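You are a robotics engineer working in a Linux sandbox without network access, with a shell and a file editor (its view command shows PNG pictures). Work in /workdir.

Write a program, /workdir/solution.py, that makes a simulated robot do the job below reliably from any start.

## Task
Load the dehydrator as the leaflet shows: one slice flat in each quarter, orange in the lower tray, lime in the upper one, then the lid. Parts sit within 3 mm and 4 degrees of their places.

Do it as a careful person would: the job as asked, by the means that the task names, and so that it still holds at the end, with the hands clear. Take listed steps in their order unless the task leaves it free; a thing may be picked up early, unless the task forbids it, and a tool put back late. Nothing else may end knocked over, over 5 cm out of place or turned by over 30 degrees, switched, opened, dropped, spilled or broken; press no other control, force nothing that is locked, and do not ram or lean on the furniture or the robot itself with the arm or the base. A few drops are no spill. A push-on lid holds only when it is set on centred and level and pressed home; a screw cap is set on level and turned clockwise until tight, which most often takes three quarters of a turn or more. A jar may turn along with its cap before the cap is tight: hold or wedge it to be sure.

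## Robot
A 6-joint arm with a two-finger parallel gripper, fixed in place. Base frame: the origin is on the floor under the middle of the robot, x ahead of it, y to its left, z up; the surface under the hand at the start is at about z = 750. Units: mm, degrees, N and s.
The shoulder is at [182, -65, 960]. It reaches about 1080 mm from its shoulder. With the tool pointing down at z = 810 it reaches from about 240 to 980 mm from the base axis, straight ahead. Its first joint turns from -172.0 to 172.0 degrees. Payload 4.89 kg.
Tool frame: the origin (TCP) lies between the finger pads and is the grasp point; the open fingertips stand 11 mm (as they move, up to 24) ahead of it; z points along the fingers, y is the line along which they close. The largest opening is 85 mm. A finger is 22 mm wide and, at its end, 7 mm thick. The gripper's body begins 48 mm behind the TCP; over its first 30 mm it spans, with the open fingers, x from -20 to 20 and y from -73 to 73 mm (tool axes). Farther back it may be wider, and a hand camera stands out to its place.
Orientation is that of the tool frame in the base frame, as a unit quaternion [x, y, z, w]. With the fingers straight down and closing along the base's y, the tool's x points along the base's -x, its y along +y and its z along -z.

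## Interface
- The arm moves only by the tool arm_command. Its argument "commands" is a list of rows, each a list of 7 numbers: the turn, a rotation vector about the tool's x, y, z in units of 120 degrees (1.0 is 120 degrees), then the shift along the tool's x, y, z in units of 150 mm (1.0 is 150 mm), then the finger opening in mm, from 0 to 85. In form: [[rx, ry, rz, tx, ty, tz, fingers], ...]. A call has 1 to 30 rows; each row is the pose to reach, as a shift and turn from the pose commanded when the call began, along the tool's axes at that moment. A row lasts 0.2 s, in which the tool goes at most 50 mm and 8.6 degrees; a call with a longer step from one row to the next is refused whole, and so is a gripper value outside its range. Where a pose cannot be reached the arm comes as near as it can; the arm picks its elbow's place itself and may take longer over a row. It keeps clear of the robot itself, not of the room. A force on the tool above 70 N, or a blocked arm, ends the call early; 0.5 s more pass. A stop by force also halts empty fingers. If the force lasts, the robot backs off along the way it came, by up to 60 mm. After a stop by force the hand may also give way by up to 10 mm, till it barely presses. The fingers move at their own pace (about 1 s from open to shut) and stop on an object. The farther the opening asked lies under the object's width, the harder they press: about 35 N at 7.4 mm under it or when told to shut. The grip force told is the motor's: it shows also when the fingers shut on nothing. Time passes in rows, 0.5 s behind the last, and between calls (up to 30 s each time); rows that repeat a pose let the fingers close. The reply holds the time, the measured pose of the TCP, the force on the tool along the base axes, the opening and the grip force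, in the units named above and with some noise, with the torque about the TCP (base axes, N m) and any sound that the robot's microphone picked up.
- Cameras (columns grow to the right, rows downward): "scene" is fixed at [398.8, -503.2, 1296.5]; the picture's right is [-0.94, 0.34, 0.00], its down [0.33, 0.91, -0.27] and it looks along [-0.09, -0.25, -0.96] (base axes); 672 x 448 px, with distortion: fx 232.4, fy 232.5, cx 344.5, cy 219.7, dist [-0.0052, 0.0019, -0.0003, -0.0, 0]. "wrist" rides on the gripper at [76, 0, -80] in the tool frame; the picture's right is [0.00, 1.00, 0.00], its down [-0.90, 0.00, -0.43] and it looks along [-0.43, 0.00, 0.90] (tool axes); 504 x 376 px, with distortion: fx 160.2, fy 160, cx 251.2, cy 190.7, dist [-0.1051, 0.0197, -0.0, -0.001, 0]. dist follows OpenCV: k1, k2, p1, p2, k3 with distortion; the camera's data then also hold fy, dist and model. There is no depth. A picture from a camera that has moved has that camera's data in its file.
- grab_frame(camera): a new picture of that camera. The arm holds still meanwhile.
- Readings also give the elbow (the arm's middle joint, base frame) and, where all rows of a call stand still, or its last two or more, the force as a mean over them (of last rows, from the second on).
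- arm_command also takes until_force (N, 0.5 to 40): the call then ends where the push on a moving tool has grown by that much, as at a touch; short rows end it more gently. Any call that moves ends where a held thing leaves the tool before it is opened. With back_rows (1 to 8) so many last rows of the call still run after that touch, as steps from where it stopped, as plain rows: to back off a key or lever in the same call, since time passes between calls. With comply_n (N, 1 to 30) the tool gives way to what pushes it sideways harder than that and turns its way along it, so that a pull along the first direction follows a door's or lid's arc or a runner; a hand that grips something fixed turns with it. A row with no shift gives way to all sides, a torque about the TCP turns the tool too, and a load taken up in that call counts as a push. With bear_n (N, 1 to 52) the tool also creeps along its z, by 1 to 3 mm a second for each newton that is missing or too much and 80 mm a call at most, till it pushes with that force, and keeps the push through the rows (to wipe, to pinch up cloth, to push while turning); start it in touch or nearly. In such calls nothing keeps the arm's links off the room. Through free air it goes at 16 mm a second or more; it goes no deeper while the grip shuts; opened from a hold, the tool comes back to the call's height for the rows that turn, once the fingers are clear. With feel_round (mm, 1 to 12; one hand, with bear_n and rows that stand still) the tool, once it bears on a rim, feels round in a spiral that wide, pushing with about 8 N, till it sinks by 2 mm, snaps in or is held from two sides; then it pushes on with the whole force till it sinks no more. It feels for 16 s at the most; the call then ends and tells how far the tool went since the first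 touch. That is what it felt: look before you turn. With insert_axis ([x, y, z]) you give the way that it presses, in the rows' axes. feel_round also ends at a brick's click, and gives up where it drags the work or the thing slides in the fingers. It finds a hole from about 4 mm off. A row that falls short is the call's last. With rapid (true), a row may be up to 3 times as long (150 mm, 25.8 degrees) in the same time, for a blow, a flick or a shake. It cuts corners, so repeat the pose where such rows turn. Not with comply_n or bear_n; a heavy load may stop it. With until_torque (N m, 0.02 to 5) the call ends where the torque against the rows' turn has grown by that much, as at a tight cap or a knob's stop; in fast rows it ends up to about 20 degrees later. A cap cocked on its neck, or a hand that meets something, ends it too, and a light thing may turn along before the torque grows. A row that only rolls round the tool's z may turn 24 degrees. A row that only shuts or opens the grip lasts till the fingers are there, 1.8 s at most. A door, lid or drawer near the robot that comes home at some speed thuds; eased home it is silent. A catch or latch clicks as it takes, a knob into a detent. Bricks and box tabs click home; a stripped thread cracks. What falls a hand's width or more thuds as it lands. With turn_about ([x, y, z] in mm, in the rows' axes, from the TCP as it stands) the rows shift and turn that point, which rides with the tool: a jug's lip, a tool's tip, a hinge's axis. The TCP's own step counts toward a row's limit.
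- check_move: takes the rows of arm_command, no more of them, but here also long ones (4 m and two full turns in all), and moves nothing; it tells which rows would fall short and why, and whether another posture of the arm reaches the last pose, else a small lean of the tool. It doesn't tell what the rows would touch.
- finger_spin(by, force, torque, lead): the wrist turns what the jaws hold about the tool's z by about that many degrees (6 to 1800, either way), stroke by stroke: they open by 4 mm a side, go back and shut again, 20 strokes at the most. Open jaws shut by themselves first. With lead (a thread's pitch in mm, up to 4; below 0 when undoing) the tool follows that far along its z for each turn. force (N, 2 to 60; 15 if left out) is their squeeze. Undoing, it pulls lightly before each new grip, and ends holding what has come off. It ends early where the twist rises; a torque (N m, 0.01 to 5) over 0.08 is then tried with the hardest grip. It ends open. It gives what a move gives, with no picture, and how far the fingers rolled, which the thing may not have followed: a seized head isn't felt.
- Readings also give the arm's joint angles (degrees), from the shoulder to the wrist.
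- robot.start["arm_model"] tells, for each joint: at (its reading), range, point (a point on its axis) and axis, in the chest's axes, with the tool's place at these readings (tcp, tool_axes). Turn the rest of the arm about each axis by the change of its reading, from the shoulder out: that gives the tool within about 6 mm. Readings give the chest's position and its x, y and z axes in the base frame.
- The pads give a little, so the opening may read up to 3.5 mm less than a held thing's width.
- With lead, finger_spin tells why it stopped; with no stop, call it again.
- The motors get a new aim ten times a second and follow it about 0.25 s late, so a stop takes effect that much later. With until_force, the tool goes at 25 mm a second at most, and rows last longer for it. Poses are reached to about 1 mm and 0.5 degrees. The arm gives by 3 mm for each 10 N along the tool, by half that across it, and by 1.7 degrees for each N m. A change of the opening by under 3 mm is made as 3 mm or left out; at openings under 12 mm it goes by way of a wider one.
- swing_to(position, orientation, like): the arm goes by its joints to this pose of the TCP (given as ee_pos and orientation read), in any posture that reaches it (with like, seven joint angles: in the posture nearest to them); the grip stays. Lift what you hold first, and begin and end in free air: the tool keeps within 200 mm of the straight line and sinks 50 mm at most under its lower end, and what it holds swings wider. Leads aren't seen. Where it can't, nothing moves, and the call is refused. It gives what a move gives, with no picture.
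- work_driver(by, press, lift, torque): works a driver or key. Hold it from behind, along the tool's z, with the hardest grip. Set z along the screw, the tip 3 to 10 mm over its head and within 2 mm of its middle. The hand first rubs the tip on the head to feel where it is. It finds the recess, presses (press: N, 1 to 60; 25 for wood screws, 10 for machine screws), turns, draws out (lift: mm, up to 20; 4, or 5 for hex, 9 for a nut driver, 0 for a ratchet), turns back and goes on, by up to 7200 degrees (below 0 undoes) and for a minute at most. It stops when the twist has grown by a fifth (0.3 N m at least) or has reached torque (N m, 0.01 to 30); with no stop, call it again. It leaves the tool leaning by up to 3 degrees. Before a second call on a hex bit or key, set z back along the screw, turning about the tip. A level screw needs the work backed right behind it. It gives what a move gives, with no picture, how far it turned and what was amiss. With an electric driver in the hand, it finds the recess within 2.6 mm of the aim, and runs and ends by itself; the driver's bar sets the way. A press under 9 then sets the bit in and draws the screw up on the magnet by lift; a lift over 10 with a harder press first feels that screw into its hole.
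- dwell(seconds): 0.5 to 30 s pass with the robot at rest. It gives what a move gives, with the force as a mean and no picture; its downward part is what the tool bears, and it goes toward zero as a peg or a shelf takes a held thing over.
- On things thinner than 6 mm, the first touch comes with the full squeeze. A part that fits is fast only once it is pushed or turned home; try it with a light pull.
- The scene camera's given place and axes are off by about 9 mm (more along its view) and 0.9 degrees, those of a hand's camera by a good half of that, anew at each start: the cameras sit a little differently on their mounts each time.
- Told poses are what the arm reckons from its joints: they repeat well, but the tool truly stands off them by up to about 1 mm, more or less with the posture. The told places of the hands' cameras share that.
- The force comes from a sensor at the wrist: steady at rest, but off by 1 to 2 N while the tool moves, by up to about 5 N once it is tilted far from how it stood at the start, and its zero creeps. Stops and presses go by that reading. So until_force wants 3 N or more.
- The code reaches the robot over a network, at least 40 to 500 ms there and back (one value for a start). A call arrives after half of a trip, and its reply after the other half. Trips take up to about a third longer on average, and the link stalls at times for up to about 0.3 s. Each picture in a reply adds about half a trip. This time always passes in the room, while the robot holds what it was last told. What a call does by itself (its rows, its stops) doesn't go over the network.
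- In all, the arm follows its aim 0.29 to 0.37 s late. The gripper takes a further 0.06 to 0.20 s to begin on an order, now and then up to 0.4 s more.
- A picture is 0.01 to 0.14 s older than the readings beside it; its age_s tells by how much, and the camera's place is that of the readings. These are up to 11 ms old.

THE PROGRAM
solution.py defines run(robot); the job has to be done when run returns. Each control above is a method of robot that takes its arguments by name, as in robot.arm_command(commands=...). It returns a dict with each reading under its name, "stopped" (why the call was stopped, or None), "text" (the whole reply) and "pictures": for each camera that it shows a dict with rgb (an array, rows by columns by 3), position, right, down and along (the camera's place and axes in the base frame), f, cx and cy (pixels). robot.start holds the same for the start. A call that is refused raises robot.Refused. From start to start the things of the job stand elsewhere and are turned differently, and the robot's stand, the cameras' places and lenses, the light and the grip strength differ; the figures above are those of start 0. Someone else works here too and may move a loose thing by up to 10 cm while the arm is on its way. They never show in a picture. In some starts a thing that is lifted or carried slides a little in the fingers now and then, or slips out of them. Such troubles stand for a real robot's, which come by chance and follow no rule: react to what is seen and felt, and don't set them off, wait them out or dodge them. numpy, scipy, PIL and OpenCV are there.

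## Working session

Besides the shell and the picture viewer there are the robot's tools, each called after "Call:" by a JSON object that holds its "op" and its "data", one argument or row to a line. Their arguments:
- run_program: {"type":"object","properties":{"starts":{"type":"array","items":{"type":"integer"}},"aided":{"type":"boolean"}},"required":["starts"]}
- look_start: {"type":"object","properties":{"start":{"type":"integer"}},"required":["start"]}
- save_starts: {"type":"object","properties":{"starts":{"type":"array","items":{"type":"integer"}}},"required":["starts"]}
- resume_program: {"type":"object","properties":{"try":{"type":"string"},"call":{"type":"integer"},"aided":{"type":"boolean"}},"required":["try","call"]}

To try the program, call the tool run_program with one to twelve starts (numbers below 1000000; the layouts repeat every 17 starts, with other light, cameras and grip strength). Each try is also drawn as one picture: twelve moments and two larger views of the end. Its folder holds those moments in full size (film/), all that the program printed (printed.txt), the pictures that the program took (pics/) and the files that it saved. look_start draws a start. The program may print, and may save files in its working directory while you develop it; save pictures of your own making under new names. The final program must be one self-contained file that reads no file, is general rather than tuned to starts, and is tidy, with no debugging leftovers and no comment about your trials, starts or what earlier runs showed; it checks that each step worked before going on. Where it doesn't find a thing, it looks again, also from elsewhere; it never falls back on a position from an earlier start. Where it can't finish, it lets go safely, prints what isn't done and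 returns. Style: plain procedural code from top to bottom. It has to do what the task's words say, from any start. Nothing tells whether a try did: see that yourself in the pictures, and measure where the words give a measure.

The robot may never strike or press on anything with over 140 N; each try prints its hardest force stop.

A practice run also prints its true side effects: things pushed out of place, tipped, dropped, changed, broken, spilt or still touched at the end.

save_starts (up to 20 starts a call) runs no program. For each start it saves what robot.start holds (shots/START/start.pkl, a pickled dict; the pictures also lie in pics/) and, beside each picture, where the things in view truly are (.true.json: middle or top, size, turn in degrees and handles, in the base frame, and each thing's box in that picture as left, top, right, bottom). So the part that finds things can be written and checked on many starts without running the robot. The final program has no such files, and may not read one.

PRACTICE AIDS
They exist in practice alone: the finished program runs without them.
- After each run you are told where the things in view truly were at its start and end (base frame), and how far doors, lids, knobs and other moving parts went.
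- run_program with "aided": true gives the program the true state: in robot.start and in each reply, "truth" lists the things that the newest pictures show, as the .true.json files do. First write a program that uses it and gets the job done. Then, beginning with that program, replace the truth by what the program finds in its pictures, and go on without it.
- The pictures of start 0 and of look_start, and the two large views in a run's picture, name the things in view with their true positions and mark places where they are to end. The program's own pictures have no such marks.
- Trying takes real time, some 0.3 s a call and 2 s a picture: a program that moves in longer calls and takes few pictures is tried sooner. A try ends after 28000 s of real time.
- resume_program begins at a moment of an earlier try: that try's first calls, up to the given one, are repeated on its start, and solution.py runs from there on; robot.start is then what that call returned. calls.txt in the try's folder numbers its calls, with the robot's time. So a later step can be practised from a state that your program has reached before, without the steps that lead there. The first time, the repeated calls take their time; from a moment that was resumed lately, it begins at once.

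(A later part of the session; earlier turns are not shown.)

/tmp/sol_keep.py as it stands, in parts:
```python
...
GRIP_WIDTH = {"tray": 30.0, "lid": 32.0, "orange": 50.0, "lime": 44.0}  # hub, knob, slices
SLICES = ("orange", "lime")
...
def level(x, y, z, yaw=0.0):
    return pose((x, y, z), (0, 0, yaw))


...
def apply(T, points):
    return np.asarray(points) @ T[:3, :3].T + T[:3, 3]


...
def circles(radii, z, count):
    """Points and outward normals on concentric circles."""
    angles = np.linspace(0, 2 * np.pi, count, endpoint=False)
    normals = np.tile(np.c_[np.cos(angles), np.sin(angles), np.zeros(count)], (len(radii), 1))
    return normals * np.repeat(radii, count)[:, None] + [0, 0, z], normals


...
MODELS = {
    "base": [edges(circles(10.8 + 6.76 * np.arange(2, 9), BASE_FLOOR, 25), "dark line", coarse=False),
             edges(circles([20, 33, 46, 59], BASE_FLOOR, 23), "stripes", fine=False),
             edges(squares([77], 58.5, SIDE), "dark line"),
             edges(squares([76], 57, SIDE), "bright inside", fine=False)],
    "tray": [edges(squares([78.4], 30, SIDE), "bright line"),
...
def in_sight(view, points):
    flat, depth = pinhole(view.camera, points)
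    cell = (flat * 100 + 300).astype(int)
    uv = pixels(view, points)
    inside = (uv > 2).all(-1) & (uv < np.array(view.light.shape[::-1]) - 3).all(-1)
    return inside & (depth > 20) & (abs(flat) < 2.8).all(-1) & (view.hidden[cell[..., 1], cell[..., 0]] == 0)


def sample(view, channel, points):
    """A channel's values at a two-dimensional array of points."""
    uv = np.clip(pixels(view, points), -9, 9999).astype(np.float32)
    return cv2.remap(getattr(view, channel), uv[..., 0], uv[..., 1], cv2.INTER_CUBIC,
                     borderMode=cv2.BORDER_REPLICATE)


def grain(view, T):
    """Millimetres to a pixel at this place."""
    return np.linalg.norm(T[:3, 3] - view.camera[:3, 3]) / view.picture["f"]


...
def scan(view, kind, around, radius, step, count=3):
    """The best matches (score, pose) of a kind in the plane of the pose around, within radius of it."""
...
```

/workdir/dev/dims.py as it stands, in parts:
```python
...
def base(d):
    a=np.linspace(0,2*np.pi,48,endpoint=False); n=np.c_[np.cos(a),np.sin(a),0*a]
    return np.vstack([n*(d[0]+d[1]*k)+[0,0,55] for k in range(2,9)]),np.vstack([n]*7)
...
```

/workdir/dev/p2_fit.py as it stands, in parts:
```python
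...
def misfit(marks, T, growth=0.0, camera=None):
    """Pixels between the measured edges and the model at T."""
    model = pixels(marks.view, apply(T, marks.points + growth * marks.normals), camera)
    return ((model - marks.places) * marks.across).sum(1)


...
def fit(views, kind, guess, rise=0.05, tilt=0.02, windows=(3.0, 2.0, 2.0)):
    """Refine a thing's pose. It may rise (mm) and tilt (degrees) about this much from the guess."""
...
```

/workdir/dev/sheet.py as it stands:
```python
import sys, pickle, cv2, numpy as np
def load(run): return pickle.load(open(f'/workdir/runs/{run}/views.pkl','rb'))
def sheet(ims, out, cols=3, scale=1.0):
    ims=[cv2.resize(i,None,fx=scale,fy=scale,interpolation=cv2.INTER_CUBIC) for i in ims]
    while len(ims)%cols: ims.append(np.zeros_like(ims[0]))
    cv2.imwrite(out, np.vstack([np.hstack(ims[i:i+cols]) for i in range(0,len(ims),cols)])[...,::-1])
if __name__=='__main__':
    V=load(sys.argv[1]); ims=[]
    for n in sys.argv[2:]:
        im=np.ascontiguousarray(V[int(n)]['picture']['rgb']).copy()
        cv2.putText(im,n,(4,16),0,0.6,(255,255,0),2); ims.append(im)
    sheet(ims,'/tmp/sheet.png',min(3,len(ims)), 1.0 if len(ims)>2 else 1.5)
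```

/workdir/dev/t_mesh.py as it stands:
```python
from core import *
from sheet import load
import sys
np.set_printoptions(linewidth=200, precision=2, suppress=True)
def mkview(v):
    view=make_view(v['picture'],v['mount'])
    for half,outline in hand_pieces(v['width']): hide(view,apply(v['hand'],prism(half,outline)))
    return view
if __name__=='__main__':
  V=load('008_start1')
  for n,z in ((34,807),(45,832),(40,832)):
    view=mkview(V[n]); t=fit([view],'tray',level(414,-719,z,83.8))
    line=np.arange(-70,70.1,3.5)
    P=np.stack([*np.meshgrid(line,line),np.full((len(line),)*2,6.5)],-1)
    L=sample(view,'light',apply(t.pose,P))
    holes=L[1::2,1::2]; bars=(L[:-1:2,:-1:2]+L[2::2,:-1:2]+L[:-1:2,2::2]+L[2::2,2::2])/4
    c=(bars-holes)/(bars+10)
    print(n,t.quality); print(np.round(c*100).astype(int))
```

Call:
{"op": "run_program", "data": {
  "starts": [5,6,7,8,10,12,15,16],
  "aided": true
}}

```text
start 5: the program ran to its end; ended at 552 s after 386 calls; force stops 0; side effects: none; picture: runs/012_start5/film.png
truly, at the start (base frame, mm): dehydrator base middle [416.0, -728.0, 781.0], turned -179.0 degrees; drying tray middle [618.0, -723.0, 765.0], turned -178.0 degrees; orange slice middle [714.0, -539.0, 767.0], turned -174.0 degrees; orange slice middle [649.0, -546.0, 767.0], turned -134.0 degrees; orange slice middle [585.0, -552.0, 767.0], turned -94.0 degrees; orange slice middle [520.0, -559.0, 767.0], turned -54.0 degrees; drying tray middle [225.0, -720.0, 765.0], turned 180.0 degrees; lime slice middle [333.0, -586.0, 767.0], turned 170.0 degrees; lime slice middle [269.0, -575.0, 767.0], turned -150.0 degrees; lime slice middle [205.0, -564.0, 767.0], turned -110.0 degrees; lime slice middle [141.0, -553.0,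 767.0], turned -70.0 degrees; dehydrator lid middle [-16.0, -797.0, 765.0], turned 66.0 degrees; draining rack middle [617.0, -549.0, 757.0], turned -174.0 degrees
truly, at the end (base frame, mm): dehydrator base middle [416.0, -728.0, 781.0], turned -179.0 degrees; drying tray middle [417.0, -729.0, 822.0], turned -179.0 degrees; orange slice middle [377.0, -772.0, 817.0], turned 136.0 degrees; orange slice middle [458.0, -770.0, 817.0], turned 177.0 degrees; orange slice middle [458.0, -687.0, 817.0], turned -49.0 degrees; orange slice middle [520.0, -559.0, 767.0], turned -54.0 degrees; drying tray middle [225.0, -720.0, 765.0], turned 180.0 degrees; lime slice middle [333.0, -586.0, 767.0], turned 170.0 degrees; lime slice middle [269.0, -575.0, 767.0], turned -150.0 degrees; lime slice middle [205.0, -564.0, 767.0], turned -110.0 degrees; lime slice middle [141.0, -553.0, 767.0], turned -70.0 degrees; dehydrator lid middle [-16.0, -797.0, 765.0], turned 66.0 degrees; leaflet middle [395.0, -939.0, 883.0], turned 178.0 degrees; draining rack middle [237.0, -570.0, 757.0], turned 170.0 degrees; draining rack middle [617.0, -549.0, 757.0], turned -174.0 degrees
At the orange slices: a place that has to be looked at is out of reach.
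At the orange slices: something in the tray could not be made out.
At the orange slices: the orange slices do not all lie at their places.
At the orange slices: something in the tray could not be made out.
Not done: the orange slices, the upper tray, the lime slices, the lid

start 6: the program ran to its end; ended at 298 s after 228 calls; force stops 0; side effects: none; picture: runs/012_start6/film.png
truly, at the start (base frame, mm): dehydrator base middle [436.0, -715.0, 781.0], turned 178.0 degrees; drying tray middle [640.0, -722.0, 765.0], turned 178.0 degrees; orange slice middle [649.0, -548.0, 767.0], turned -172.0 degrees; orange slice middle [585.0, -557.0, 767.0], turned -132.0 degrees; orange slice middle [521.0, -566.0, 767.0], turned -92.0 degrees; orange slice middle [456.0, -575.0, 767.0], turned -52.0 degrees; drying tray middle [238.0, -695.0, 765.0], turned -172.0 degrees; lime slice middle [361.0, -559.0, 767.0], turned 180.0 degrees; lime slice middle [296.0, -559.0, 767.0], turned -140.0 degrees; lime slice middle [231.0, -559.0, 767.0], turned -100.0 degrees; lime slice middle [166.0, -559.0, 767.0], turned -60.0 degrees; dehydrator lid middle [5.0, -641.0, 765.0], turned 55.0 degrees; draining rack middle [263.0, -559.0, 757.0], turned 180.0 degrees; draining rack middle [553.0, -562.0, 757.0], turned -172.0 degrees
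truly, at the end (base frame, mm): dehydrator base middle [436.0, -715.0, 781.0], turned 178.0 degrees; drying tray middle [436.0, -716.0, 822.0], turned 178.0 degrees; orange slice middle [474.0, -758.0, 817.0], turned -139.0 degrees; orange slice middle [394.0, -755.0, 817.0], turned -99.0 degrees; orange slice middle [521.0, -566.0, 767.0], turned -92.0 degrees; orange slice middle [456.0, -575.0, 767.0], turned -52.0 degrees; drying tray middle [238.0, -695.0, 765.0], turned -172.0 degrees; lime slice middle [361.0, -559.0, 767.0], turned 180.0 degrees; lime slice middle [296.0, -559.0, 767.0], turned -140.0 degrees; lime slice middle [231.0, -559.0, 767.0], turned -100.0 degrees; lime slice middle [166.0, -559.0, 767.0], turned -60.0 degrees; dehydrator lid middle [5.0, -641.0, 765.0], turned 55.0 degrees; draining rack middle [263.0, -559.0, 757.0], turned 180.0 degrees; draining rack middle [553.0, -562.0, 757.0], turned -172.0 degrees; leaflet middle [393.0, -931.0, 883.0], turned -179.0 degrees
At the orange slices: the orange is no longer where it was.
At the orange slices: the orange is no longer where it was.
At the orange slices: the orange is no longer where it was.
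At the orange slices: the orange is no longer where it was.
Not done: the orange slices, the upper tray, the lime slices, the lid

start 7: the program ran to its end; ended at 402 s after 275 calls; force stops 0; side effects: none; picture: runs/012_start7/film.png
truly, at the start (base frame, mm): dehydrator base middle [328.0, -768.0, 781.0], turned -175.0 degrees; drying tray middle [563.0, -767.0, 765.0], turned -179.0 degrees; orange slice middle [597.0, -591.0, 767.0], turned -175.0 degrees; orange slice middle [532.0, -597.0, 767.0], turned -135.0 degrees; orange slice middle [467.0, -602.0, 767.0], turned -95.0 degrees; orange slice middle [402.0, -608.0, 767.0], turned -55.0 degrees; drying tray middle [95.0, -777.0, 765.0], turned -171.0 degrees; lime slice middle [303.0, -622.0, 767.0], turned 168.0 degrees; lime slice middle [240.0, -608.0, 767.0], turned -152.0 degrees; lime slice middle [177.0, -594.0, 767.0], turned -112.0 degrees; lime slice middle [113.0, -580.0, 767.0], turned -72.0 degrees; dehydrator lid middle [-131.0, -715.0, 765.0], turned 61.0 degrees; draining rack middle [208.0, -601.0, 757.0], turned 168.0 degrees
truly, at the end (base frame, mm): dehydrator lid middle [328.0, -769.0, 872.0], turned 94.0 degrees; leaflet middle [243.0, -989.0, 883.0], turned -180.0 degrees; draining rack middle [208.0, -601.0, 757.0], turned 168.0 degrees; draining rack middle [499.0, -600.0, 757.0], turned -175.0 degrees
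The dehydrator is loaded.

start 8: the program ran to its end; ended at 426 s after 273 calls; force stops 0; side effects: none; picture: runs/012_start8/film.png
truly, at the start (base frame, mm): dehydrator base middle [445.0, -731.0, 781.0], turned 174.0 degrees; drying tray middle [707.0, -710.0, 765.0], turned 95.0 degrees; orange slice middle [703.0, -558.0, 767.0], turned 179.0 degrees; orange slice middle [638.0, -557.0, 767.0], turned -141.0 degrees; orange slice middle [573.0, -556.0, 767.0], turned -101.0 degrees; orange slice middle [508.0, -554.0, 767.0], turned -61.0 degrees; drying tray middle [199.0, -708.0, 765.0], turned 10.0 degrees; lime slice middle [361.0, -563.0, 767.0], turned 179.0 degrees; lime slice middle [296.0, -562.0, 767.0], turned -141.0 degrees; lime slice middle [231.0, -560.0, 767.0], turned -101.0 degrees; lime slice middle [166.0, -559.0, 767.0], turned -61.0 degrees; dehydrator lid middle [-39.0, -682.0, 765.0], turned -158.0 degrees
truly, at the end (base frame, mm): dehydrator base middle [445.0, -731.0, 781.0], turned 174.0 degrees; drying tray middle [445.0, -731.0, 822.0], turned 84.0 degrees; drying tray middle [445.0, -731.0, 847.0], turned -6.0 degrees; dehydrator lid middle [445.0, -732.0, 872.0], turned 174.0 degrees; leaflet middle [420.0, -941.0, 883.0], turned 180.0 degrees; draining rack middle [263.0, -561.0, 757.0], turned 179.0 degrees; draining rack middle [605.0, -556.0, 757.0], turned 179.0 degrees
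At the lid: the lid is no longer where it was.
The dehydrator is loaded.

start 10: the program ran to its end; ended at 686 s after 399 calls; force stops 0; side effects: none; picture: runs/012_start10/film.png
truly, at the start (base frame, mm): dehydrator base middle [469.0, -780.0, 781.0], turned -179.0 degrees; drying tray middle [705.0, -789.0, 765.0], turned -177.0 degrees; orange slice middle [724.0, -630.0, 767.0], turned 169.0 degrees; orange slice middle [661.0, -618.0, 767.0], turned -151.0 degrees; orange slice middle [597.0, -606.0, 767.0], turned -111.0 degrees; orange slice middle [533.0, -594.0, 767.0], turned -71.0 degrees; drying tray middle [265.0, -764.0, 765.0], turned 177.0 degrees; lime slice middle [411.0, -628.0, 767.0], turned 175.0 degrees; lime slice middle [346.0, -622.0, 767.0], turned -145.0 degrees; lime slice middle [282.0, -616.0, 767.0], turned -105.0 degrees; lime slice middle [217.0, -611.0, 767.0], turned -65.0 degrees; dehydrator lid middle [38.0, -708.0, 765.0], turned -43.0 degrees; draining rack middle [314.0, -619.0, 757.0], turned 175.0 degrees
truly, at the end (base frame, mm): dehydrator base middle [469.0, -780.0, 781.0], turned -179.0 degrees; drying tray middle [469.0, -781.0, 822.0], turned -180.0 degrees; drying tray middle [470.0, -782.0, 847.0], turned -180.0 degrees; dehydrator lid middle [470.0, -782.0, 872.0], turned 0.0 degrees; leaflet middle [469.0, -992.0, 883.0], turned 179.0 degrees; draining rack middle [313.0, -619.0, 757.0], turned 175.0 degrees; draining rack middle [629.0, -612.0, 757.0], turned 169.0 degrees
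At the lower tray: the tray is no longer where it was.
At the orange slices: the dehydrator is no longer where it was.
The dehydrator is loaded.

start 12: the program ran to its end; ended at 491 s after 316 calls; force stops 0; side effects: none; picture: runs/012_start12/film.png
truly, at the start (base frame, mm): dehydrator base middle [423.0, -761.0, 781.0], turned -180.0 degrees; drying tray middle [613.0, -783.0, 765.0], turned 178.0 degrees; orange slice middle [680.0, -614.0, 767.0], turned 179.0 degrees; orange slice middle [615.0, -612.0, 767.0], turned -141.0 degrees; orange slice middle [550.0, -611.0, 767.0], turned -101.0 degrees; orange slice middle [485.0, -609.0, 767.0], turned -61.0 degrees; drying tray middle [194.0, -736.0, 765.0], turned 172.0 degrees; lime slice middle [387.0, -578.0, 767.0], turned 178.0 degrees; lime slice middle [322.0, -576.0, 767.0], turned -142.0 degrees; lime slice middle [257.0, -574.0, 767.0], turned -102.0 degrees; lime slice middle [192.0, -571.0, 767.0], turned -62.0 degrees; dehydrator lid middle [-23.0, -901.0, 765.0], turned 26.0 degrees; draining rack middle [290.0, -575.0, 757.0], turned 178.0 degrees
truly, at the end (base frame, mm): dehydrator base middle [379.0, -745.0, 781.0], turned -180.0 degrees; drying tray middle [379.0, -747.0, 822.0], turned -180.0 degrees; drying tray middle [379.0, -747.0, 847.0], turned -179.0 degrees; dehydrator lid middle [378.0, -746.0, 872.0], turned 0.0 degrees; draining rack middle [290.0, -575.0, 757.0], turned 178.0 degrees; draining rack middle [583.0, -611.0, 757.0], turned 179.0 degrees; leaflet middle [489.0, -992.0, 883.0], turned -178.0 degrees
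At the lower tray: the tray did not come to rest in the rim.
The dehydrator is loaded.

start 15: the program ran to its end; ended at 418 s after 260 calls; force stops 0; side effects: none; picture: runs/012_start15/film.png
truly, at the start (base frame, mm): dehydrator base middle [332.0, -636.0, 781.0], turned -175.0 degrees; drying tray middle [642.0, -692.0, 765.0], turned -85.0 degrees; orange slice middle [577.0, -467.0, 767.0], turned -176.0 degrees; orange slice middle [512.0, -471.0, 767.0], turned -136.0 degrees; orange slice middle [448.0, -475.0, 767.0], turned -96.0 degrees; orange slice middle [383.0, -479.0, 767.0], turned -56.0 degrees; drying tray middle [102.0, -592.0, 765.0], turned -3.0 degrees; lime slice middle [279.0, -424.0, 767.0], turned -177.0 degrees; lime slice middle [214.0, -428.0, 767.0], turned -137.0 degrees; lime slice middle [149.0, -432.0, 767.0], turned -97.0 degrees; lime slice middle [84.0, -436.0, 767.0], turned -57.0 degrees; dehydrator lid middle [-100.0, -570.0, 765.0], turned 162.0 degrees; draining rack middle [182.0, -430.0, 757.0], turned -177.0 degrees
truly, at the end (base frame, mm): dehydrator base middle [332.0, -636.0, 781.0], turned -175.0 degrees; dehydrator lid middle [332.0, -637.0, 872.0], turned -175.0 degrees; leaflet middle [320.0, -841.0, 883.0], turned 180.0 degrees; draining rack middle [482.0, -474.0, 757.0], turned -176.0 degrees; draining rack middle [182.0, -430.0, 757.0], turned -177.0 degrees
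The dehydrator is loaded.

start 16: the program ran to its end; ended at 540 s after 326 calls; force stops 0; side effects: none; picture: runs/012_start16/film.png
truly, at the start (base frame, mm): dehydrator base middle [479.0, -762.0, 781.0], turned -175.0 degrees; drying tray middle [718.0, -740.0, 765.0], turned -2.0 degrees; orange slice middle [712.0, -578.0, 767.0], turned 178.0 degrees; orange slice middle [647.0, -576.0, 767.0], turned -142.0 degrees; orange slice middle [582.0, -574.0, 767.0], turned -102.0 degrees; orange slice middle [517.0, -572.0, 767.0], turned -62.0 degrees; drying tray middle [283.0, -771.0, 765.0], turned -172.0 degrees; lime slice middle [378.0, -586.0, 767.0], turned -174.0 degrees; lime slice middle [313.0, -592.0, 767.0], turned -134.0 degrees; lime slice middle [248.0, -599.0, 767.0], turned -94.0 degrees; lime slice middle [184.0, -605.0, 767.0], turned -54.0 degrees; dehydrator lid middle [42.0, -842.0, 765.0], turned -64.0 degrees; draining rack middle [615.0, -575.0, 757.0], turned 178.0 degrees; draining rack middle [281.0, -596.0, 757.0], turned -174.0 degrees
truly, at the end (base frame, mm): dehydrator base middle [479.0, -762.0, 781.0], turned -175.0 degrees; drying tray middle [479.0, -764.0, 822.0], turned 5.0 degrees; drying tray middle [479.0, -763.0, 847.0], turned -175.0 degrees; dehydrator lid middle [480.0, -764.0, 872.0], turned -85.0 degrees; leaflet middle [481.0, -991.0, 883.0], turned -179.0 degrees; draining rack middle [281.0, -596.0, 757.0], turned -174.0 degrees; draining rack middle [615.0, -575.0, 757.0], turned 178.0 degrees
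At the orange slices: something in the tray could not be made out.
At the lime slices: the dehydrator is no longer where it was.
The dehydrator is loaded.
```

```bash
cd /workdir/runs; tail -qn1 012*/log.txt
```

```text
[399 686s] cpu 54.246387292
[316 491s] cpu 41.174692711000006
[260 418s] cpu 40.658845971
[326 539s] cpu 44.344308336
[386 552s] cpu 71.104477158
[228 298s] cpu 54.83027974
[275 402s] cpu 39.30635641600001
[273 426s] cpu 43.407603216
```

```bash
cd /workdir/runs; cat > ../dev/tr.sh <<'EOF'
#!/bin/bash
# lines before each step-level trouble
grep -vE " move | set_fingers | find | follow_stack | check_stack |take_view" /workdir/runs/$1/log.txt | sed -E 's/np.float64\(([0-9]+)[.0-9]*\)/\1/g; s/ y-?0.[01] t0.[01]//g; s/([0-9]\.[0-9])[0-9]{3,}/\1/g; s/ \[base.*//' | grep -E -m ${2:-2} -B${3:-7} "(add_part|fill_tray|calibrate) \[.*TROUBLE" | cut -c1-${4:-200}
EOF
chmod +x ../dev/tr.sh; for s in 5 6; do echo == $s; ../dev/tr.sh 012_start$s 1 16; done; for s in 8 10 12 16; do echo == $s; ../dev/tr.sh 012_start$s 2 5; done
```

```text
== 5
[28 64s] spot [tray (620.3,-722.5,750.0 y3.3 t0.0) 125 [750.0]] -> [tray(619.7,-722.3,750.4 y2.6 t0.2)q0.95] 
[28 64s] examine [tray(620.3,-722.5,750.0 y3.3 t0.0)q0.89] -> tray(619.7,-722.3,750.4 y2.6 t0.0)q0.95 
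[28 64s] plan [tray(619.7,-722.3,750.4 y2.6 t0.0)q0.95 (418.1,-728.4,807.0 y0.6 t0.0)] -> cost 6.4 pick (619.0,-722.4,788.5 y12.6 t6.0) place (417.4,-728.5,845.1 y10.6 t6.0) open 48.0 
[31 66s] TRUTH [('passion fruit granita', 1010, -595, 803, -180, 0)]
[35 73s] pick [tray(619.7,-722.3,750.4 y2.6 t0.0)q0.95 cost 6.4 pick (619.0,-722.4,788.5 y12.6 t6.0) place (417.4,-728.5,845.1 y10.6 t6.0) open 48.0] -> None 
[38 77s] TRUTH [('tray', 417, -729, 845, -180, 0)]
[38 77s] see_in_hand [] -> view12 (419.2,-729.3,830.8 y0.4 t0.4) in hand [-3.3  0.7 37.7]
[42 85s] put_part [(418.1,-728.4,807.0 y0.6 t0.0) (417.4,-728.5,845.1 y10.6 t6.0)] -> None 
[44 86s] TRUTH [('tray', 416, -729, 822, -179, 0)]
[44 86s] spot [tray (418.1,-728.4,807.0 y0.6 t0.0) 125 [807.0]] -> [tray(417.7,-727.8,807.6 y0.9 t0.4)q0.93] 
[44 86s] examine [tray(418.1,-728.4,807.0 y0.6 t0.0)q0.00] -> tray(417.7,-727.8,807.6 y0.9 t0.0)q0.93 
[44 86s] add_part [tray] -> None 
[46 87s] check_slices [orange] -> [[(377.4,-769.8,814.0 y0.8 t0.0) (376.4,-687.8,814.0 y0.8 t0.0) (459.4,-768.7,814.0 y0.8 t0.0) (458.4,-686.7,814.0 y0.8 t0.0)] []]
[48 90s] spot [orange (716.3,-536.5,764.0) 125 [764.0 750.0] 5] -> [orange(588.0,-551.8,766.2 y-0.0 t0.3)q1.00 orange(651.6,-544.9,765.8 y0.0 t0.7)q0.96 orange(715.2,-537.9,765.0 y0.0 t0.7)q0.90] 
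[48 90s] second_look [orange(715.2,-537.9,765.0 y0.0 t0.7)q0.90] TROUBLE a place that has to be looked at is out of reach
[48 90s] examine [orange(716.3,-536.5,764.0)q0.56] TROUBLE a place that has to be looked at is out of reach
[48 90s] fill_tray [orange] TROUBLE a place that has to be looked at is out of reach
== 6
[96 154s] second_look [orange(297.5,-562.8,763.4 y0.2 t17.7)q0.62] -> orange(295.1,-560.5,761.0 y-0.1 t5.4)q0.46 
[96 154s] examine [orange(300.9,-561.6,747.1 y0.0 t1.8)q1.00] -> None 
[98 155s] spot [orange (231.3,-562.8,763.1 y0.2 t9.4) 125 [763.8 749.8] 5] -> [orange(300.8,-561.7,747.0 y0.0 t2.0)q1.00 orange(232.4,-563.1,763.3 y0.6 t20.0)q0.65] 
[100 157s] second_look [orange(232.4,-563.1,763.3 y0.6 t20.0)q0.65] -> orange(231.0,-561.5,761.0 y-1.1 t7.2)q0.00 
[100 157s] examine [orange(231.3,-562.8,763.1 y0.2 t9.4)q0.65] -> None 
[102 158s] spot [orange (300.8,-561.7,747.0 y0.0 t2.0) 125 [763.8 749.8] 5] -> [orange(365.7,-561.5,746.7 y0.0 t3.6)q1.00 orange(232.1,-562.6,763.0 y0.1 t9.5)q0.67 orange(297.9,-562.5,763.0 y0.0 t17.6
[104 160s] second_look [orange(297.9,-562.5,763.0 y0.0 t17.6)q0.62] -> orange(295.7,-561.6,760.7 y-0.4 t6.0)q0.52 
[104 160s] examine [orange(300.8,-561.7,747.0 y0.0 t2.0)q1.00] -> None 
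[106 162s] spot [orange (232.1,-562.6,763.0 y0.1 t9.5) 125 [763.8 749.8] 5] -> [orange(300.6,-561.3,747.2 y0.0 t1.3)q1.00 orange(232.2,-562.8,763.5 y0.6 t20.0)q0.65] 
[108 163s] second_look [orange(232.2,-562.8,763.5 y0.6 t20.0)q0.65] -> orange(230.3,-562.9,763.8)q0.00 
[108 163s] examine [orange(232.1,-562.6,763.0 y0.1 t9.5)q0.67] -> None 
[110 165s] spot [orange (300.6,-561.3,747.2 y0.0 t1.3) 125 [763.8 749.8] 5] -> [orange(365.7,-561.7,746.9 y0.0 t2.9)q1.00 orange(232.1,-562.9,763.4 y0.2 t10.2)q0.62 orange(297.9,-562.8,763.2 y-0.0 t17
[112 166s] second_look [orange(297.9,-562.8,763.2 y-0.0 t17.8)q0.60] -> orange(290.7,-565.7,749.8)q0.60 
[112 166s] examine [orange(300.6,-561.3,747.2 y0.0 t1.3)q1.00] -> orange(290.7,-565.7,749.8)q0.60 
[112 166s] plan [orange(290.7,-565.7,749.8)q0.60 (479.9,-678.1,813.8 y87.6 t0.0)] -> cost 12.6 pick (290.7,-565.7,768.7 y40.0 t0.0) place (479.9,-678.1,832.7 y42.6 t0.0) open 62.0 
[115 170s] pick [orange(290.7,-565.7,749.8)q0.60 cost 12.6 pick (290.7,-565.7,768.7 y40.0 t0.0) place (479.9,-678.1,832.7 y42.6 t0.0) open 62.0] TROUBLE the orange is no longer where it was
[115 170s] fill_tray [orange] TROUBLE the orange is no longer where it was
== 8
[245 369s] spot [lid (-39.8,-681.4,749.5 y23.3 t0.0) 125 [749.4]] -> [lid(-39.7,-681.4,749.5 y22.4 t0.4)q1.00] 
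[245 369s] examine [lid(-39.8,-681.4,749.5 y23.3 t0.0)q0.60] -> lid(-39.7,-681.4,749.5 y22.4 t0.0)q1.00 
[245 369s] plan [lid(-39.7,-681.4,749.5 y22.4 t0.0)q1.00 (444.5,-730.8,856.5 y83.7 t0.0)] -> cost 5.1 pick (-39.7,-681.4,783.9 y-27.6 t0.0) place (444.5,-730.8,890.9 y-56.3 t0.0) open 50.0 
[248 375s] TRUTH [('lid', 18, -754, 765, -158, 0)]
[248 375s] pick [lid(-39.7,-681.4,749.5 y22.4 t0.0)q1.00 cost 5.1 pick (-39.7,-681.4,783.9 y-27.6 t0.0) place (444.5,-730.8,890.9 y-56.3 t0.0) open 50.0] TROUBLE the lid is no longer where it was
[248 375s] add_part [lid] TROUBLE the lid is no longer where it was
== 10
[29 79s] spot [tray (702.2,-787.7,749.8 y3.3 t0.0) 125 [749.8]] -> [tray(703.7,-789.1,750.8 y3.4 t0.3)q0.93] 
[29 79s] examine [tray(702.2,-787.7,749.8 y3.3 t0.0)q0.85] -> tray(703.7,-789.1,750.8 y3.4 t0.0)q0.93 
[29 79s] plan [tray(703.7,-789.1,750.8 y3.4 t0.0)q0.93 (468.0,-781.2,806.8 y0.7 t0.0)] -> cost 32.4 pick (697.9,-786.2,790.2 y-26.6 t30.0) place (462.2,-777.9,846.2 y-29.3 t30.0) open 48.0 
[32 83s] TRUTH [('tray', 647, -793, 765, -177, 0), ('passion fruit granita', 1060, -645, 803, -180, 0)]
[32 83s] pick [tray(703.7,-789.1,750.8 y3.4 t0.0)q0.93 cost 32.4 pick (697.9,-786.2,790.2 y-26.6 t30.0) place (462.2,-777.9,846.2 y-29.3 t30.0) open 48.0] TROUBLE the tray is no longer where it was
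[32 83s] add_part [tray] TROUBLE the tray is no longer where it was
--
[147 270s] plan [orange(532.0,-593.6,763.8)q0.98 (426.8,-740.7,813.8 y0.5 t0.0)] -> cost 8.7 pick (532.0,-593.6,782.8) place (426.8,-740.7,832.8 y-44.5 t0.0) open 62.0 
[154 282s] pick [orange(532.0,-593.6,763.8)q0.98 cost 8.7 pick (532.0,-593.6,782.8) place (426.8,-740.7,832.8 y-44.5 t0.0) open 62.0] -> None 
[157 287s] TRUTH [('orange', 428, -740, 863, -116, 0)]
[157 287s] see_in_hand [] -> view43 (427.0,-740.3,859.1 y-45.0 t1.4) in hand [-0.2  0.4 19.4]
[157 287s] put_slice [(426.8,-740.7,813.8 y0.5 t0.0) (426.8,-740.7,832.8 y-44.5 t0.0)] TROUBLE the dehydrator is no longer where it was
[157 287s] fill_tray [orange] TROUBLE the dehydrator is no longer where it was
== 12
[68 123s] TRUTH [('tray', 420, -764, 833, -180, 0)]
[68 123s] see_in_hand [] -> view20 (421.4,-764.0,818.2 y90.2 t0.1) in hand [-10.3  -0.3  38.2]
[72 128s] TRUTH [('tray', 422, -765, 833, -180, 0)]
[72 128s] see_in_hand [] -> view21 (423.2,-765.3,818.2 y90.1 t0.1) in hand [-10.2  -0.1  37.9]
[75 133s] put_part [(423.4,-762.6,806.6 y0.2 t0.0) (421.3,-762.3,845.9 y-9.8 t18.0)] TROUBLE the tray did not come to rest in the rim
[75 133s] add_part [tray] TROUBLE the tray did not come to rest in the rim
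== 16
[174 296s] spot [orange (517.4,-719.3,812.9) 15 [812.9] 1] -> [] 
[174 296s] spot [orange (527.1,-803.5,812.9) 15 [812.9] 1] -> [orange(525.6,-803.2,812.9)q0.81] 
[174 296s] check_slices [orange] -> [[(435.8,-728.4,812.9 y5.1 t0.0) (517.4,-721.1,812.9 y5.1 t0.0)] [orange(435.2,-726.6,812.9)q0.00 orange(517.4,-719.3,812.9)q0.00]]
[176 298s] spot [orange (435.2,-726.6,812.9) 20 [812.9] 5] -> [] 
[176 298s] examine [orange(435.2,-726.6,812.9)q0.00] -> None 
[176 298s] fill_tray [orange] TROUBLE something in the tray could not be made out
--
[268 441s] plan [lime(378.7,-587.6,762.9)q1.00 (435.8,-728.2,837.9 y5.1 t0.0)] -> cost 4.0 pick (378.7,-587.6,782.8 y5.0 t0.0) place (435.8,-728.2,857.8 y-39.9 t0.0) open 56.0 
[275 453s] pick [lime(378.7,-587.6,762.9)q1.00 cost 4.0 pick (378.7,-587.6,782.8 y5.0 t0.0) place (435.8,-728.2,857.8 y-39.9 t0.0) open 56.0] -> None 
[278 457s] TRUTH [('lime', 435, -727, 886, 141, 1)]
[278 457s] see_in_hand [] -> view72 (435.5,-728.2,880.9 y-44.6 t2.1) in hand [ 0.1  0.3 20.9]
[278 457s] put_slice [(435.8,-728.2,837.9 y5.1 t0.0) (435.8,-728.2,857.8 y-39.9 t0.0)] TROUBLE the dehydrator is no longer where it was
[278 457s] fill_tray [lime] TROUBLE the dehydrator is no longer where it was
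```

```bash
cd /workdir/dev; python3 t_col.py 012_start{5,6,7,8,10,12,15,16} | cut -c4-; grep -h "check_stack" ../runs/012_start16/log.txt | grep "^\[174" | cut -c1-60;  grep -E "TROUBLE some" -B12 ../runs/012_start5/log.txt | grep -E "check_stack|spot|check_sl" | sed -E 's/ y-?0.[01] t0.[01]//g; s/ \[base.*//' | cut -c1-200; grep -E "^\[(96|98) .*take_view" ../runs/012_start6/log.txt
```

```text
_start5 orange 101 yellow [0.21 0.34 0.48 0.75] hue [-0.2   0.09  0.28  0.39  0.5 ] med [150. 217. 247.]
_start5 lime 274 yellow [0.   0.31 0.38 0.47] hue [-78.15  -0.46  -0.44  -0.31  -0.15] med [139. 194. 245.]
_start6 orange 132 yellow [0.09 0.37 0.55 0.77] hue [0.3  0.36 0.54 0.61 0.62] med [149. 225. 254.]
_start6 lime 275 yellow [0.19 0.24 0.41 0.56] hue [-0.18 -0.14  0.06  0.22  0.38] med [148. 202. 254.]
_start7 orange 52 yellow [0.   0.34 0.52 0.74] hue [0.2  0.23 0.37 0.64 1.93] med [168. 211. 254.]
_start7 lime 113 yellow [-0.06  0.42  0.47  0.55] hue [-0.52 -0.32 -0.28 -0.14  0.45] med [126. 173. 217.]
_start8 orange 46 yellow [0.25 0.34 0.59 0.75] hue [0.25 0.3  0.4  0.54 0.62] med [151. 190. 252.]
_start8 lime 104 yellow [0.41 0.44 0.48 0.55] hue [-0.34 -0.3  -0.25 -0.23 -0.23] med [125. 157. 224.]
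_start10 orange 91 yellow [0.05 0.2  0.44 0.69] hue [0.13 0.21 0.33 0.41 0.43] med [175. 218. 255.]
_start10 lime 206 yellow [-0.02  0.34  0.39  0.52] hue [-0.73 -0.63 -0.41 -0.28  2.95] med [126. 190. 232.]
_start12 orange 79 yellow [0.3  0.33 0.48 0.69] hue [0.24 0.28 0.36 0.51 0.58] med [152. 196. 231.]
_start12 lime 121 yellow [-0.04  0.39  0.44  0.53] hue [-0.4  -0.31 -0.26 -0.11  1.02] med [129. 161. 224.]
_start15 orange 49 yellow [0.01 0.3  0.62 0.75] hue [-20.4    0.3    0.39   0.5    0.59] med [137. 166. 236.]
_start15 lime 105 yellow [0.34 0.44 0.47 0.55] hue [-0.37 -0.36 -0.28 -0.26 -0.24] med [114. 153. 203.]
_start16 orange 48 yellow [0.27 0.31 0.48 0.74] hue [0.14 0.15 0.29 0.42 0.52] med [155. 218. 252.]
_start16 lime 128 yellow [0.23 0.37 0.42 0.54] hue [-0.3  -0.28 -0.21 -0.03  0.11] med [163. 200. 249.]
[174 296s] check_stack [] -> view45 [base(480.5,-765.7,748.9
[168 252s] check_stack [] -> view47
[168 252s] spot [orange (459.8,-771.1,814.0) 15 [814.0] 1] -> [orange(459.0,-769.7,814.1)q0.94] 
[168 252s] spot [orange (374.1,-775.1,814.0) 15 [814.0] 1] -> [orange(377.6,-771.7,814.1 y0.0 t0.2)q1.00] 
[168 252s] spot [orange (457.0,-687.3,814.0) 15 [814.0] 1] -> [] 
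[168 252s] check_slices [orange] -> [[(376.7,-688.7,814.0 y0.6 t0.0) (458.7,-687.8,814.0 y0.6 t0.0)] [orange(457.0,-687.3,814.0)q0.00]]
[170 253s] spot [orange (457.0,-687.3,814.0) 20 [814.0] 5] -> [] 
[383 549s] check_stack [] -> view99
[383 549s] spot [orange (461.0,-770.5,814.0) 15 [814.0] 1] -> [orange(460.2,-769.1,814.1 y0.0 t0.2)q0.94] 
[383 549s] spot [orange (459.9,-685.1,814.0) 15 [814.0] 1] -> [] 
[383 549s] spot [orange (375.3,-774.4,814.0) 15 [814.0] 1] -> [orange(378.8,-771.3,814.1)q0.98] 
[383 549s] check_slices [orange] -> [[(378.0,-688.0,814.0 y0.5 t0.0) (460.0,-687.2,814.0 y0.5 t0.0)] [orange(459.9,-685.1,814.0)q0.00]]
[385 550s] spot [orange (459.9,-685.1,814.0) 20 [814.0] 5] -> [] 
[96 154s] take_view [] -> view28 
[98 155s] take_view [] -> view29 
```

```bash
cd /workdir/dev; python3 - <<'EOF'
from sheet import *
ims=[]
for r,n in (('012_start16',45),('012_start5',47),('012_start6',29),('012_start10',43),('012_start16',72),('012_start5',99)):
    im=np.ascontiguousarray(load(r)[n]['picture']['rgb']).copy(); cv2.putText(im,f'{r[4:]} {n}',(4,16),0,0.6,(255,255,0),2); ims.append(im)
sheet(ims,'/tmp/sheet.png',3)
EOF
```

```text
(no output)
```

View /tmp/sheet.png

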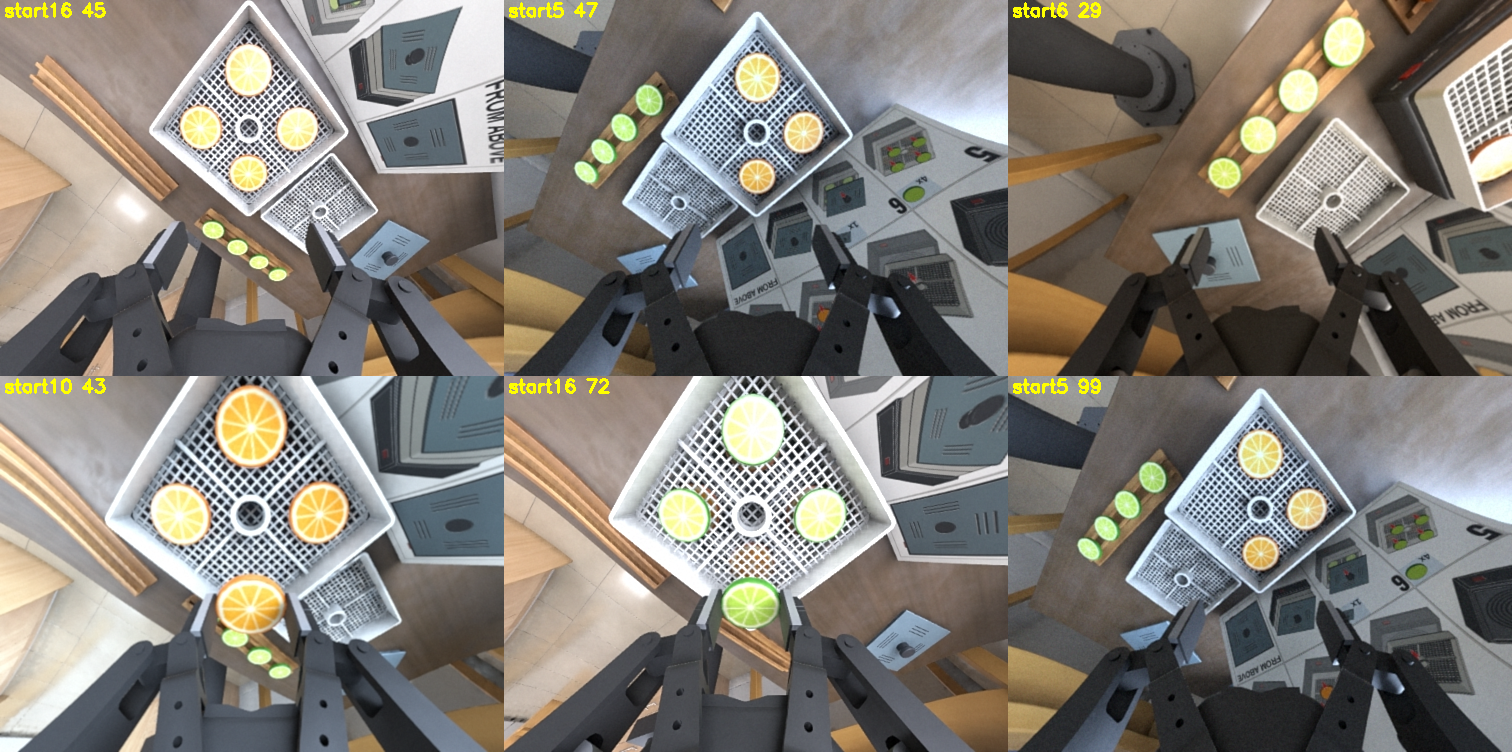

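```bash
cd /workdir/dev; cat > t_col2.py <<'EOF'
from core import *
from sheet import load
from t_mesh import mkview
import glob,sys,os,pickle
out=[]
for run in sys.argv[1:]:
    V=load(run)
    for i,v in enumerate(V):
        if i<8 or i%2: continue
        view=mkview(v)
        for t in v['truth']:
            k=t['name'].split()[0]
            if k in SLICES and t['centre'][2]<770:
                T=level(*t['centre'][:2],t['centre'][2]-3)
                if grain(view,T)>2.8 or in_sight(view,apply(T,MODELS[k][0].points)).mean()<0.9: continue
                f=fit([view],k,T)
                if f.quality<0.75: continue
                # same apparent disc taken for either kind
                P=apply(f.pose,circles(GRIP_WIDTH[k]/2-np.array([-0.7,0,0.7,1.4,2.1,6,9,12]),6,24)[0])
                out.append((run,k,grain(view,T),sample(view,'rgb',P[None])[0].clip(0,255).reshape(8,24,3)))
pickle.dump(out,open('/tmp/col.pkl','wb'))
EOF
python3 t_col2.py $(cd ../runs; ls -d 008* 009* 012*) && cat > t_col3.py <<'EOF'
import pickle,numpy as np
D=pickle.load(open('/tmp/col.pkl','rb')); print(len(D))
def hue(rgb):
    r,g,b=rgb.T; return (r-g)/(np.maximum(r,g)-b+5)
def pur(rgb): return (rgb[:,:2].max(1)-rgb[:,2])/(rgb.max(1)+20)
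def A(c):
    c=c[1:4].reshape(-1,3); p=pur(c); s=p>=np.quantile(p,.7); return np.median(hue(c[s]))
def B(c):
    c=c[1:4].reshape(-1,3); p=pur(c); s=p>=np.quantile(p,.5); return np.quantile(hue(c[s]),.15)
def C(c):
    c=c[1:].reshape(-1,3); p=pur(c); s=p>=np.quantile(p,.5); h=hue(c[s]); return (np.quantile(h,.1)+np.quantile(h,.9))/2
def E(c):
    c=c[1:5].reshape(-1,3); p=pur(c); s=p>=np.quantile(p,.5); h=hue(c[s]); return (np.quantile(h,.05)+np.quantile(h,.6))/2
for f in (A,B,C,E):
    for near in (0,1):
        o=[f(d[3]) for d in D if d[1]=='orange' and (d[2]<1.5)==near]; l=[f(d[3]) for d in D if d[1]=='lime' and (d[2]<1.5)==near]
        print(f.__name__,'near' if near else 'far ',len(o),len(l),'orange',np.round(np.quantile(o,[0,.01,.05,.5]),2),'lime',np.round(np.quantile(l,[.5,.95,.99,1]),2))
EOF
python3 t_col3.py
cat > t_hover.py <<'EOF'
from core import *
from sheet import load
from t_mesh import mkview
import sys
for run in sys.argv[1:]:
    V=load(run); o=[]
    for v in V:
        if not v['held'] or v['held'][0] not in SLICES: continue
        t=max([t for t in v['truth'] if 'tray' in t['name']],key=lambda t:t['centre'][2])
        T=level(*t['centre'][:2],t['centre'][2]-15.2,t['yaw']); view=mkview(v)
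        f=fit([view],'tray',T,windows=(3.0,3.0,2.0)); e=misfit(f.marks[0],f.pose)
        o.append('%.2f/%.2f'%(f.quality,(abs(e)<0.7/grain(view,T)).sum()/f.marks[0].looked_at))
    print(run[4:],*o[:9])
EOF
python3 t_hover.py $(cd ../runs; ls -d 012*)
```

```text
1339
A far  239 743 orange [0.33 0.36 0.4  0.5 ] lime [-0.46 -0.01  0.15  0.24]
A near 152 205 orange [0.36 0.37 0.4  0.49] lime [-0.27  0.09  0.16  0.17]
B far  239 743 orange [0.04 0.13 0.27 0.44] lime [-0.53 -0.31 -0.18 -0.1 ]
B near 152 205 orange [0.28 0.29 0.34 0.46] lime [-0.42 -0.16 -0.14 -0.12]
C far  239 743 orange [0.01 0.04 0.17 0.33] lime [-0.33 -0.07  0.03  0.1 ]
C near 152 205 orange [0.11 0.14 0.19 0.35] lime [-0.24 -0.01  0.05  0.06]
E far  239 743 orange [0.04 0.16 0.25 0.44] lime [-0.43 -0.16 -0.06  0.02]
E near 152 205 orange [0.28 0.29 0.32 0.45] lime [-0.35 -0.08 -0.03 -0.03]
start10 0.71/0.70 0.64/0.70 0.70/0.70 0.67/0.67 0.51/0.57 0.68/0.68 0.59/0.57 0.70/0.70 0.72/0.72
start12 0.84/0.85 0.82/0.85 0.67/0.64 0.76/0.81 0.61/0.61 0.80/0.82 0.73/0.79 0.75/0.80
start15 0.86/0.86 0.80/0.80 0.69/0.68 0.82/0.82 0.69/0.64 0.82/0.82 0.84/0.84 0.79/0.81
start16 0.45/0.42 0.71/0.77 0.67/0.69 0.74/0.75 0.60/0.62 0.59/0.60 0.68/0.61 0.67/0.69 0.66/0.68
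start5 0.65/0.64 0.82/0.82 0.72/0.71 0.69/0.69 0.72/0.71 0.69/0.66 0.69/0.68 0.72/0.70 0.72/0.72
start6 0.81/0.79 0.63/0.71
start7 0.67/0.66 0.76/0.78 0.70/0.70 0.73/0.74 0.78/0.79 0.73/0.72 0.82/0.84 0.68/0.70 0.85/0.85
start8 0.85/0.85 0.86/0.87 0.66/0.66 0.73/0.74 0.79/0.82 0.85/0.89 0.60/0.60 0.73/0.75
```

```bash
cd /workdir/dev; cat > t_hover.py <<'EOF'
from core import *
from sheet import load
from t_mesh import mkview
import sys
rng=np.random.default_rng(0); good=[];bad=[]
for run in sys.argv[1:]:
    V=load(run); o=[]
    for v in V:
        if not v['held'] or v['held'][0] not in SLICES: continue
        t=max([t for t in v['truth'] if 'tray' in t['name']],key=lambda t:t['centre'][2])
        T=level(*t['centre'][:2],t['centre'][2]-15.2,t['yaw']); view=mkview(v)
        f=fit([view],'tray',T,windows=(3.0,3.0,2.0)); m=f.marks[0]; e=misfit(m,f.pose)
        sc=scan(view,'tray',f.pose,2,1.5,1)[0][0]; good.append((f.quality,sc))
        if f.quality<0.62: print(run,'%.2f'%f.quality,[(z,(m.points[:,2]==z).sum(),(abs(e[m.points[:,2]==z])<.6).sum()) for z in (30,24.5,12,6.5)],m.looked_at,'scan %.2f'%sc)
        a=rng.uniform(0,6.3);r=rng.uniform(15,80)
        f=fit([view],'tray',T@level(r*np.cos(a),r*np.sin(a),0),windows=(3.0,3.0,2.0)); bad.append((f.quality,scan(view,'tray',f.pose,2,1.5,1)[0][0]))
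print(np.quantile(good,[0,.05,.5],axis=0),np.quantile(bad,[.5,.9,1],axis=0))
EOF
python3 t_hover.py $(cd ../runs; ls -d 012*) | sed 's/np.int64//g'
```

```text
012_start10 0.51 [(30, (54), (8)), (24.5, (20), (4)), (12, (28), (28)), (6.5, (61), (54))] 185 scan 0.81
012_start10 0.59 [(30, (46), (43)), (24.5, (13), (11)), (12, (15), (13)), (6.5, (31), (22))] 152 scan 0.45
012_start10 0.61 [(30, (62), (37)), (24.5, (19), (8)), (12, (22), (13)), (6.5, (54), (47))] 173 scan 0.73
012_start12 0.61 [(30, (43), (40)), (24.5, (12), (1)), (12, (13), (4)), (6.5, (40), (35))] 131 scan 0.41
012_start16 0.45 [(30, (35), (10)), (24.5, (13), (4)), (12, (14), (13)), (6.5, (41), (30))] 128 scan 0.44
012_start16 0.60 [(30, (63), (36)), (24.5, (16), (10)), (12, (22), (14)), (6.5, (54), (45))] 177 scan 0.74
012_start16 0.59 [(30, (63), (36)), (24.5, (18), (11)), (12, (22), (14)), (6.5, (55), (42))] 177 scan 0.74
012_start8 0.60 [(30, (40), (32)), (24.5, (15), (10)), (12, (13), (11)), (6.5, (39), (32))] 141 scan 0.48
[[0.45 0.37]
 [0.6  0.4 ]
 [0.7  0.73]] [[0.25 0.15]
 [0.35 0.22]
 [0.57 0.39]]
```

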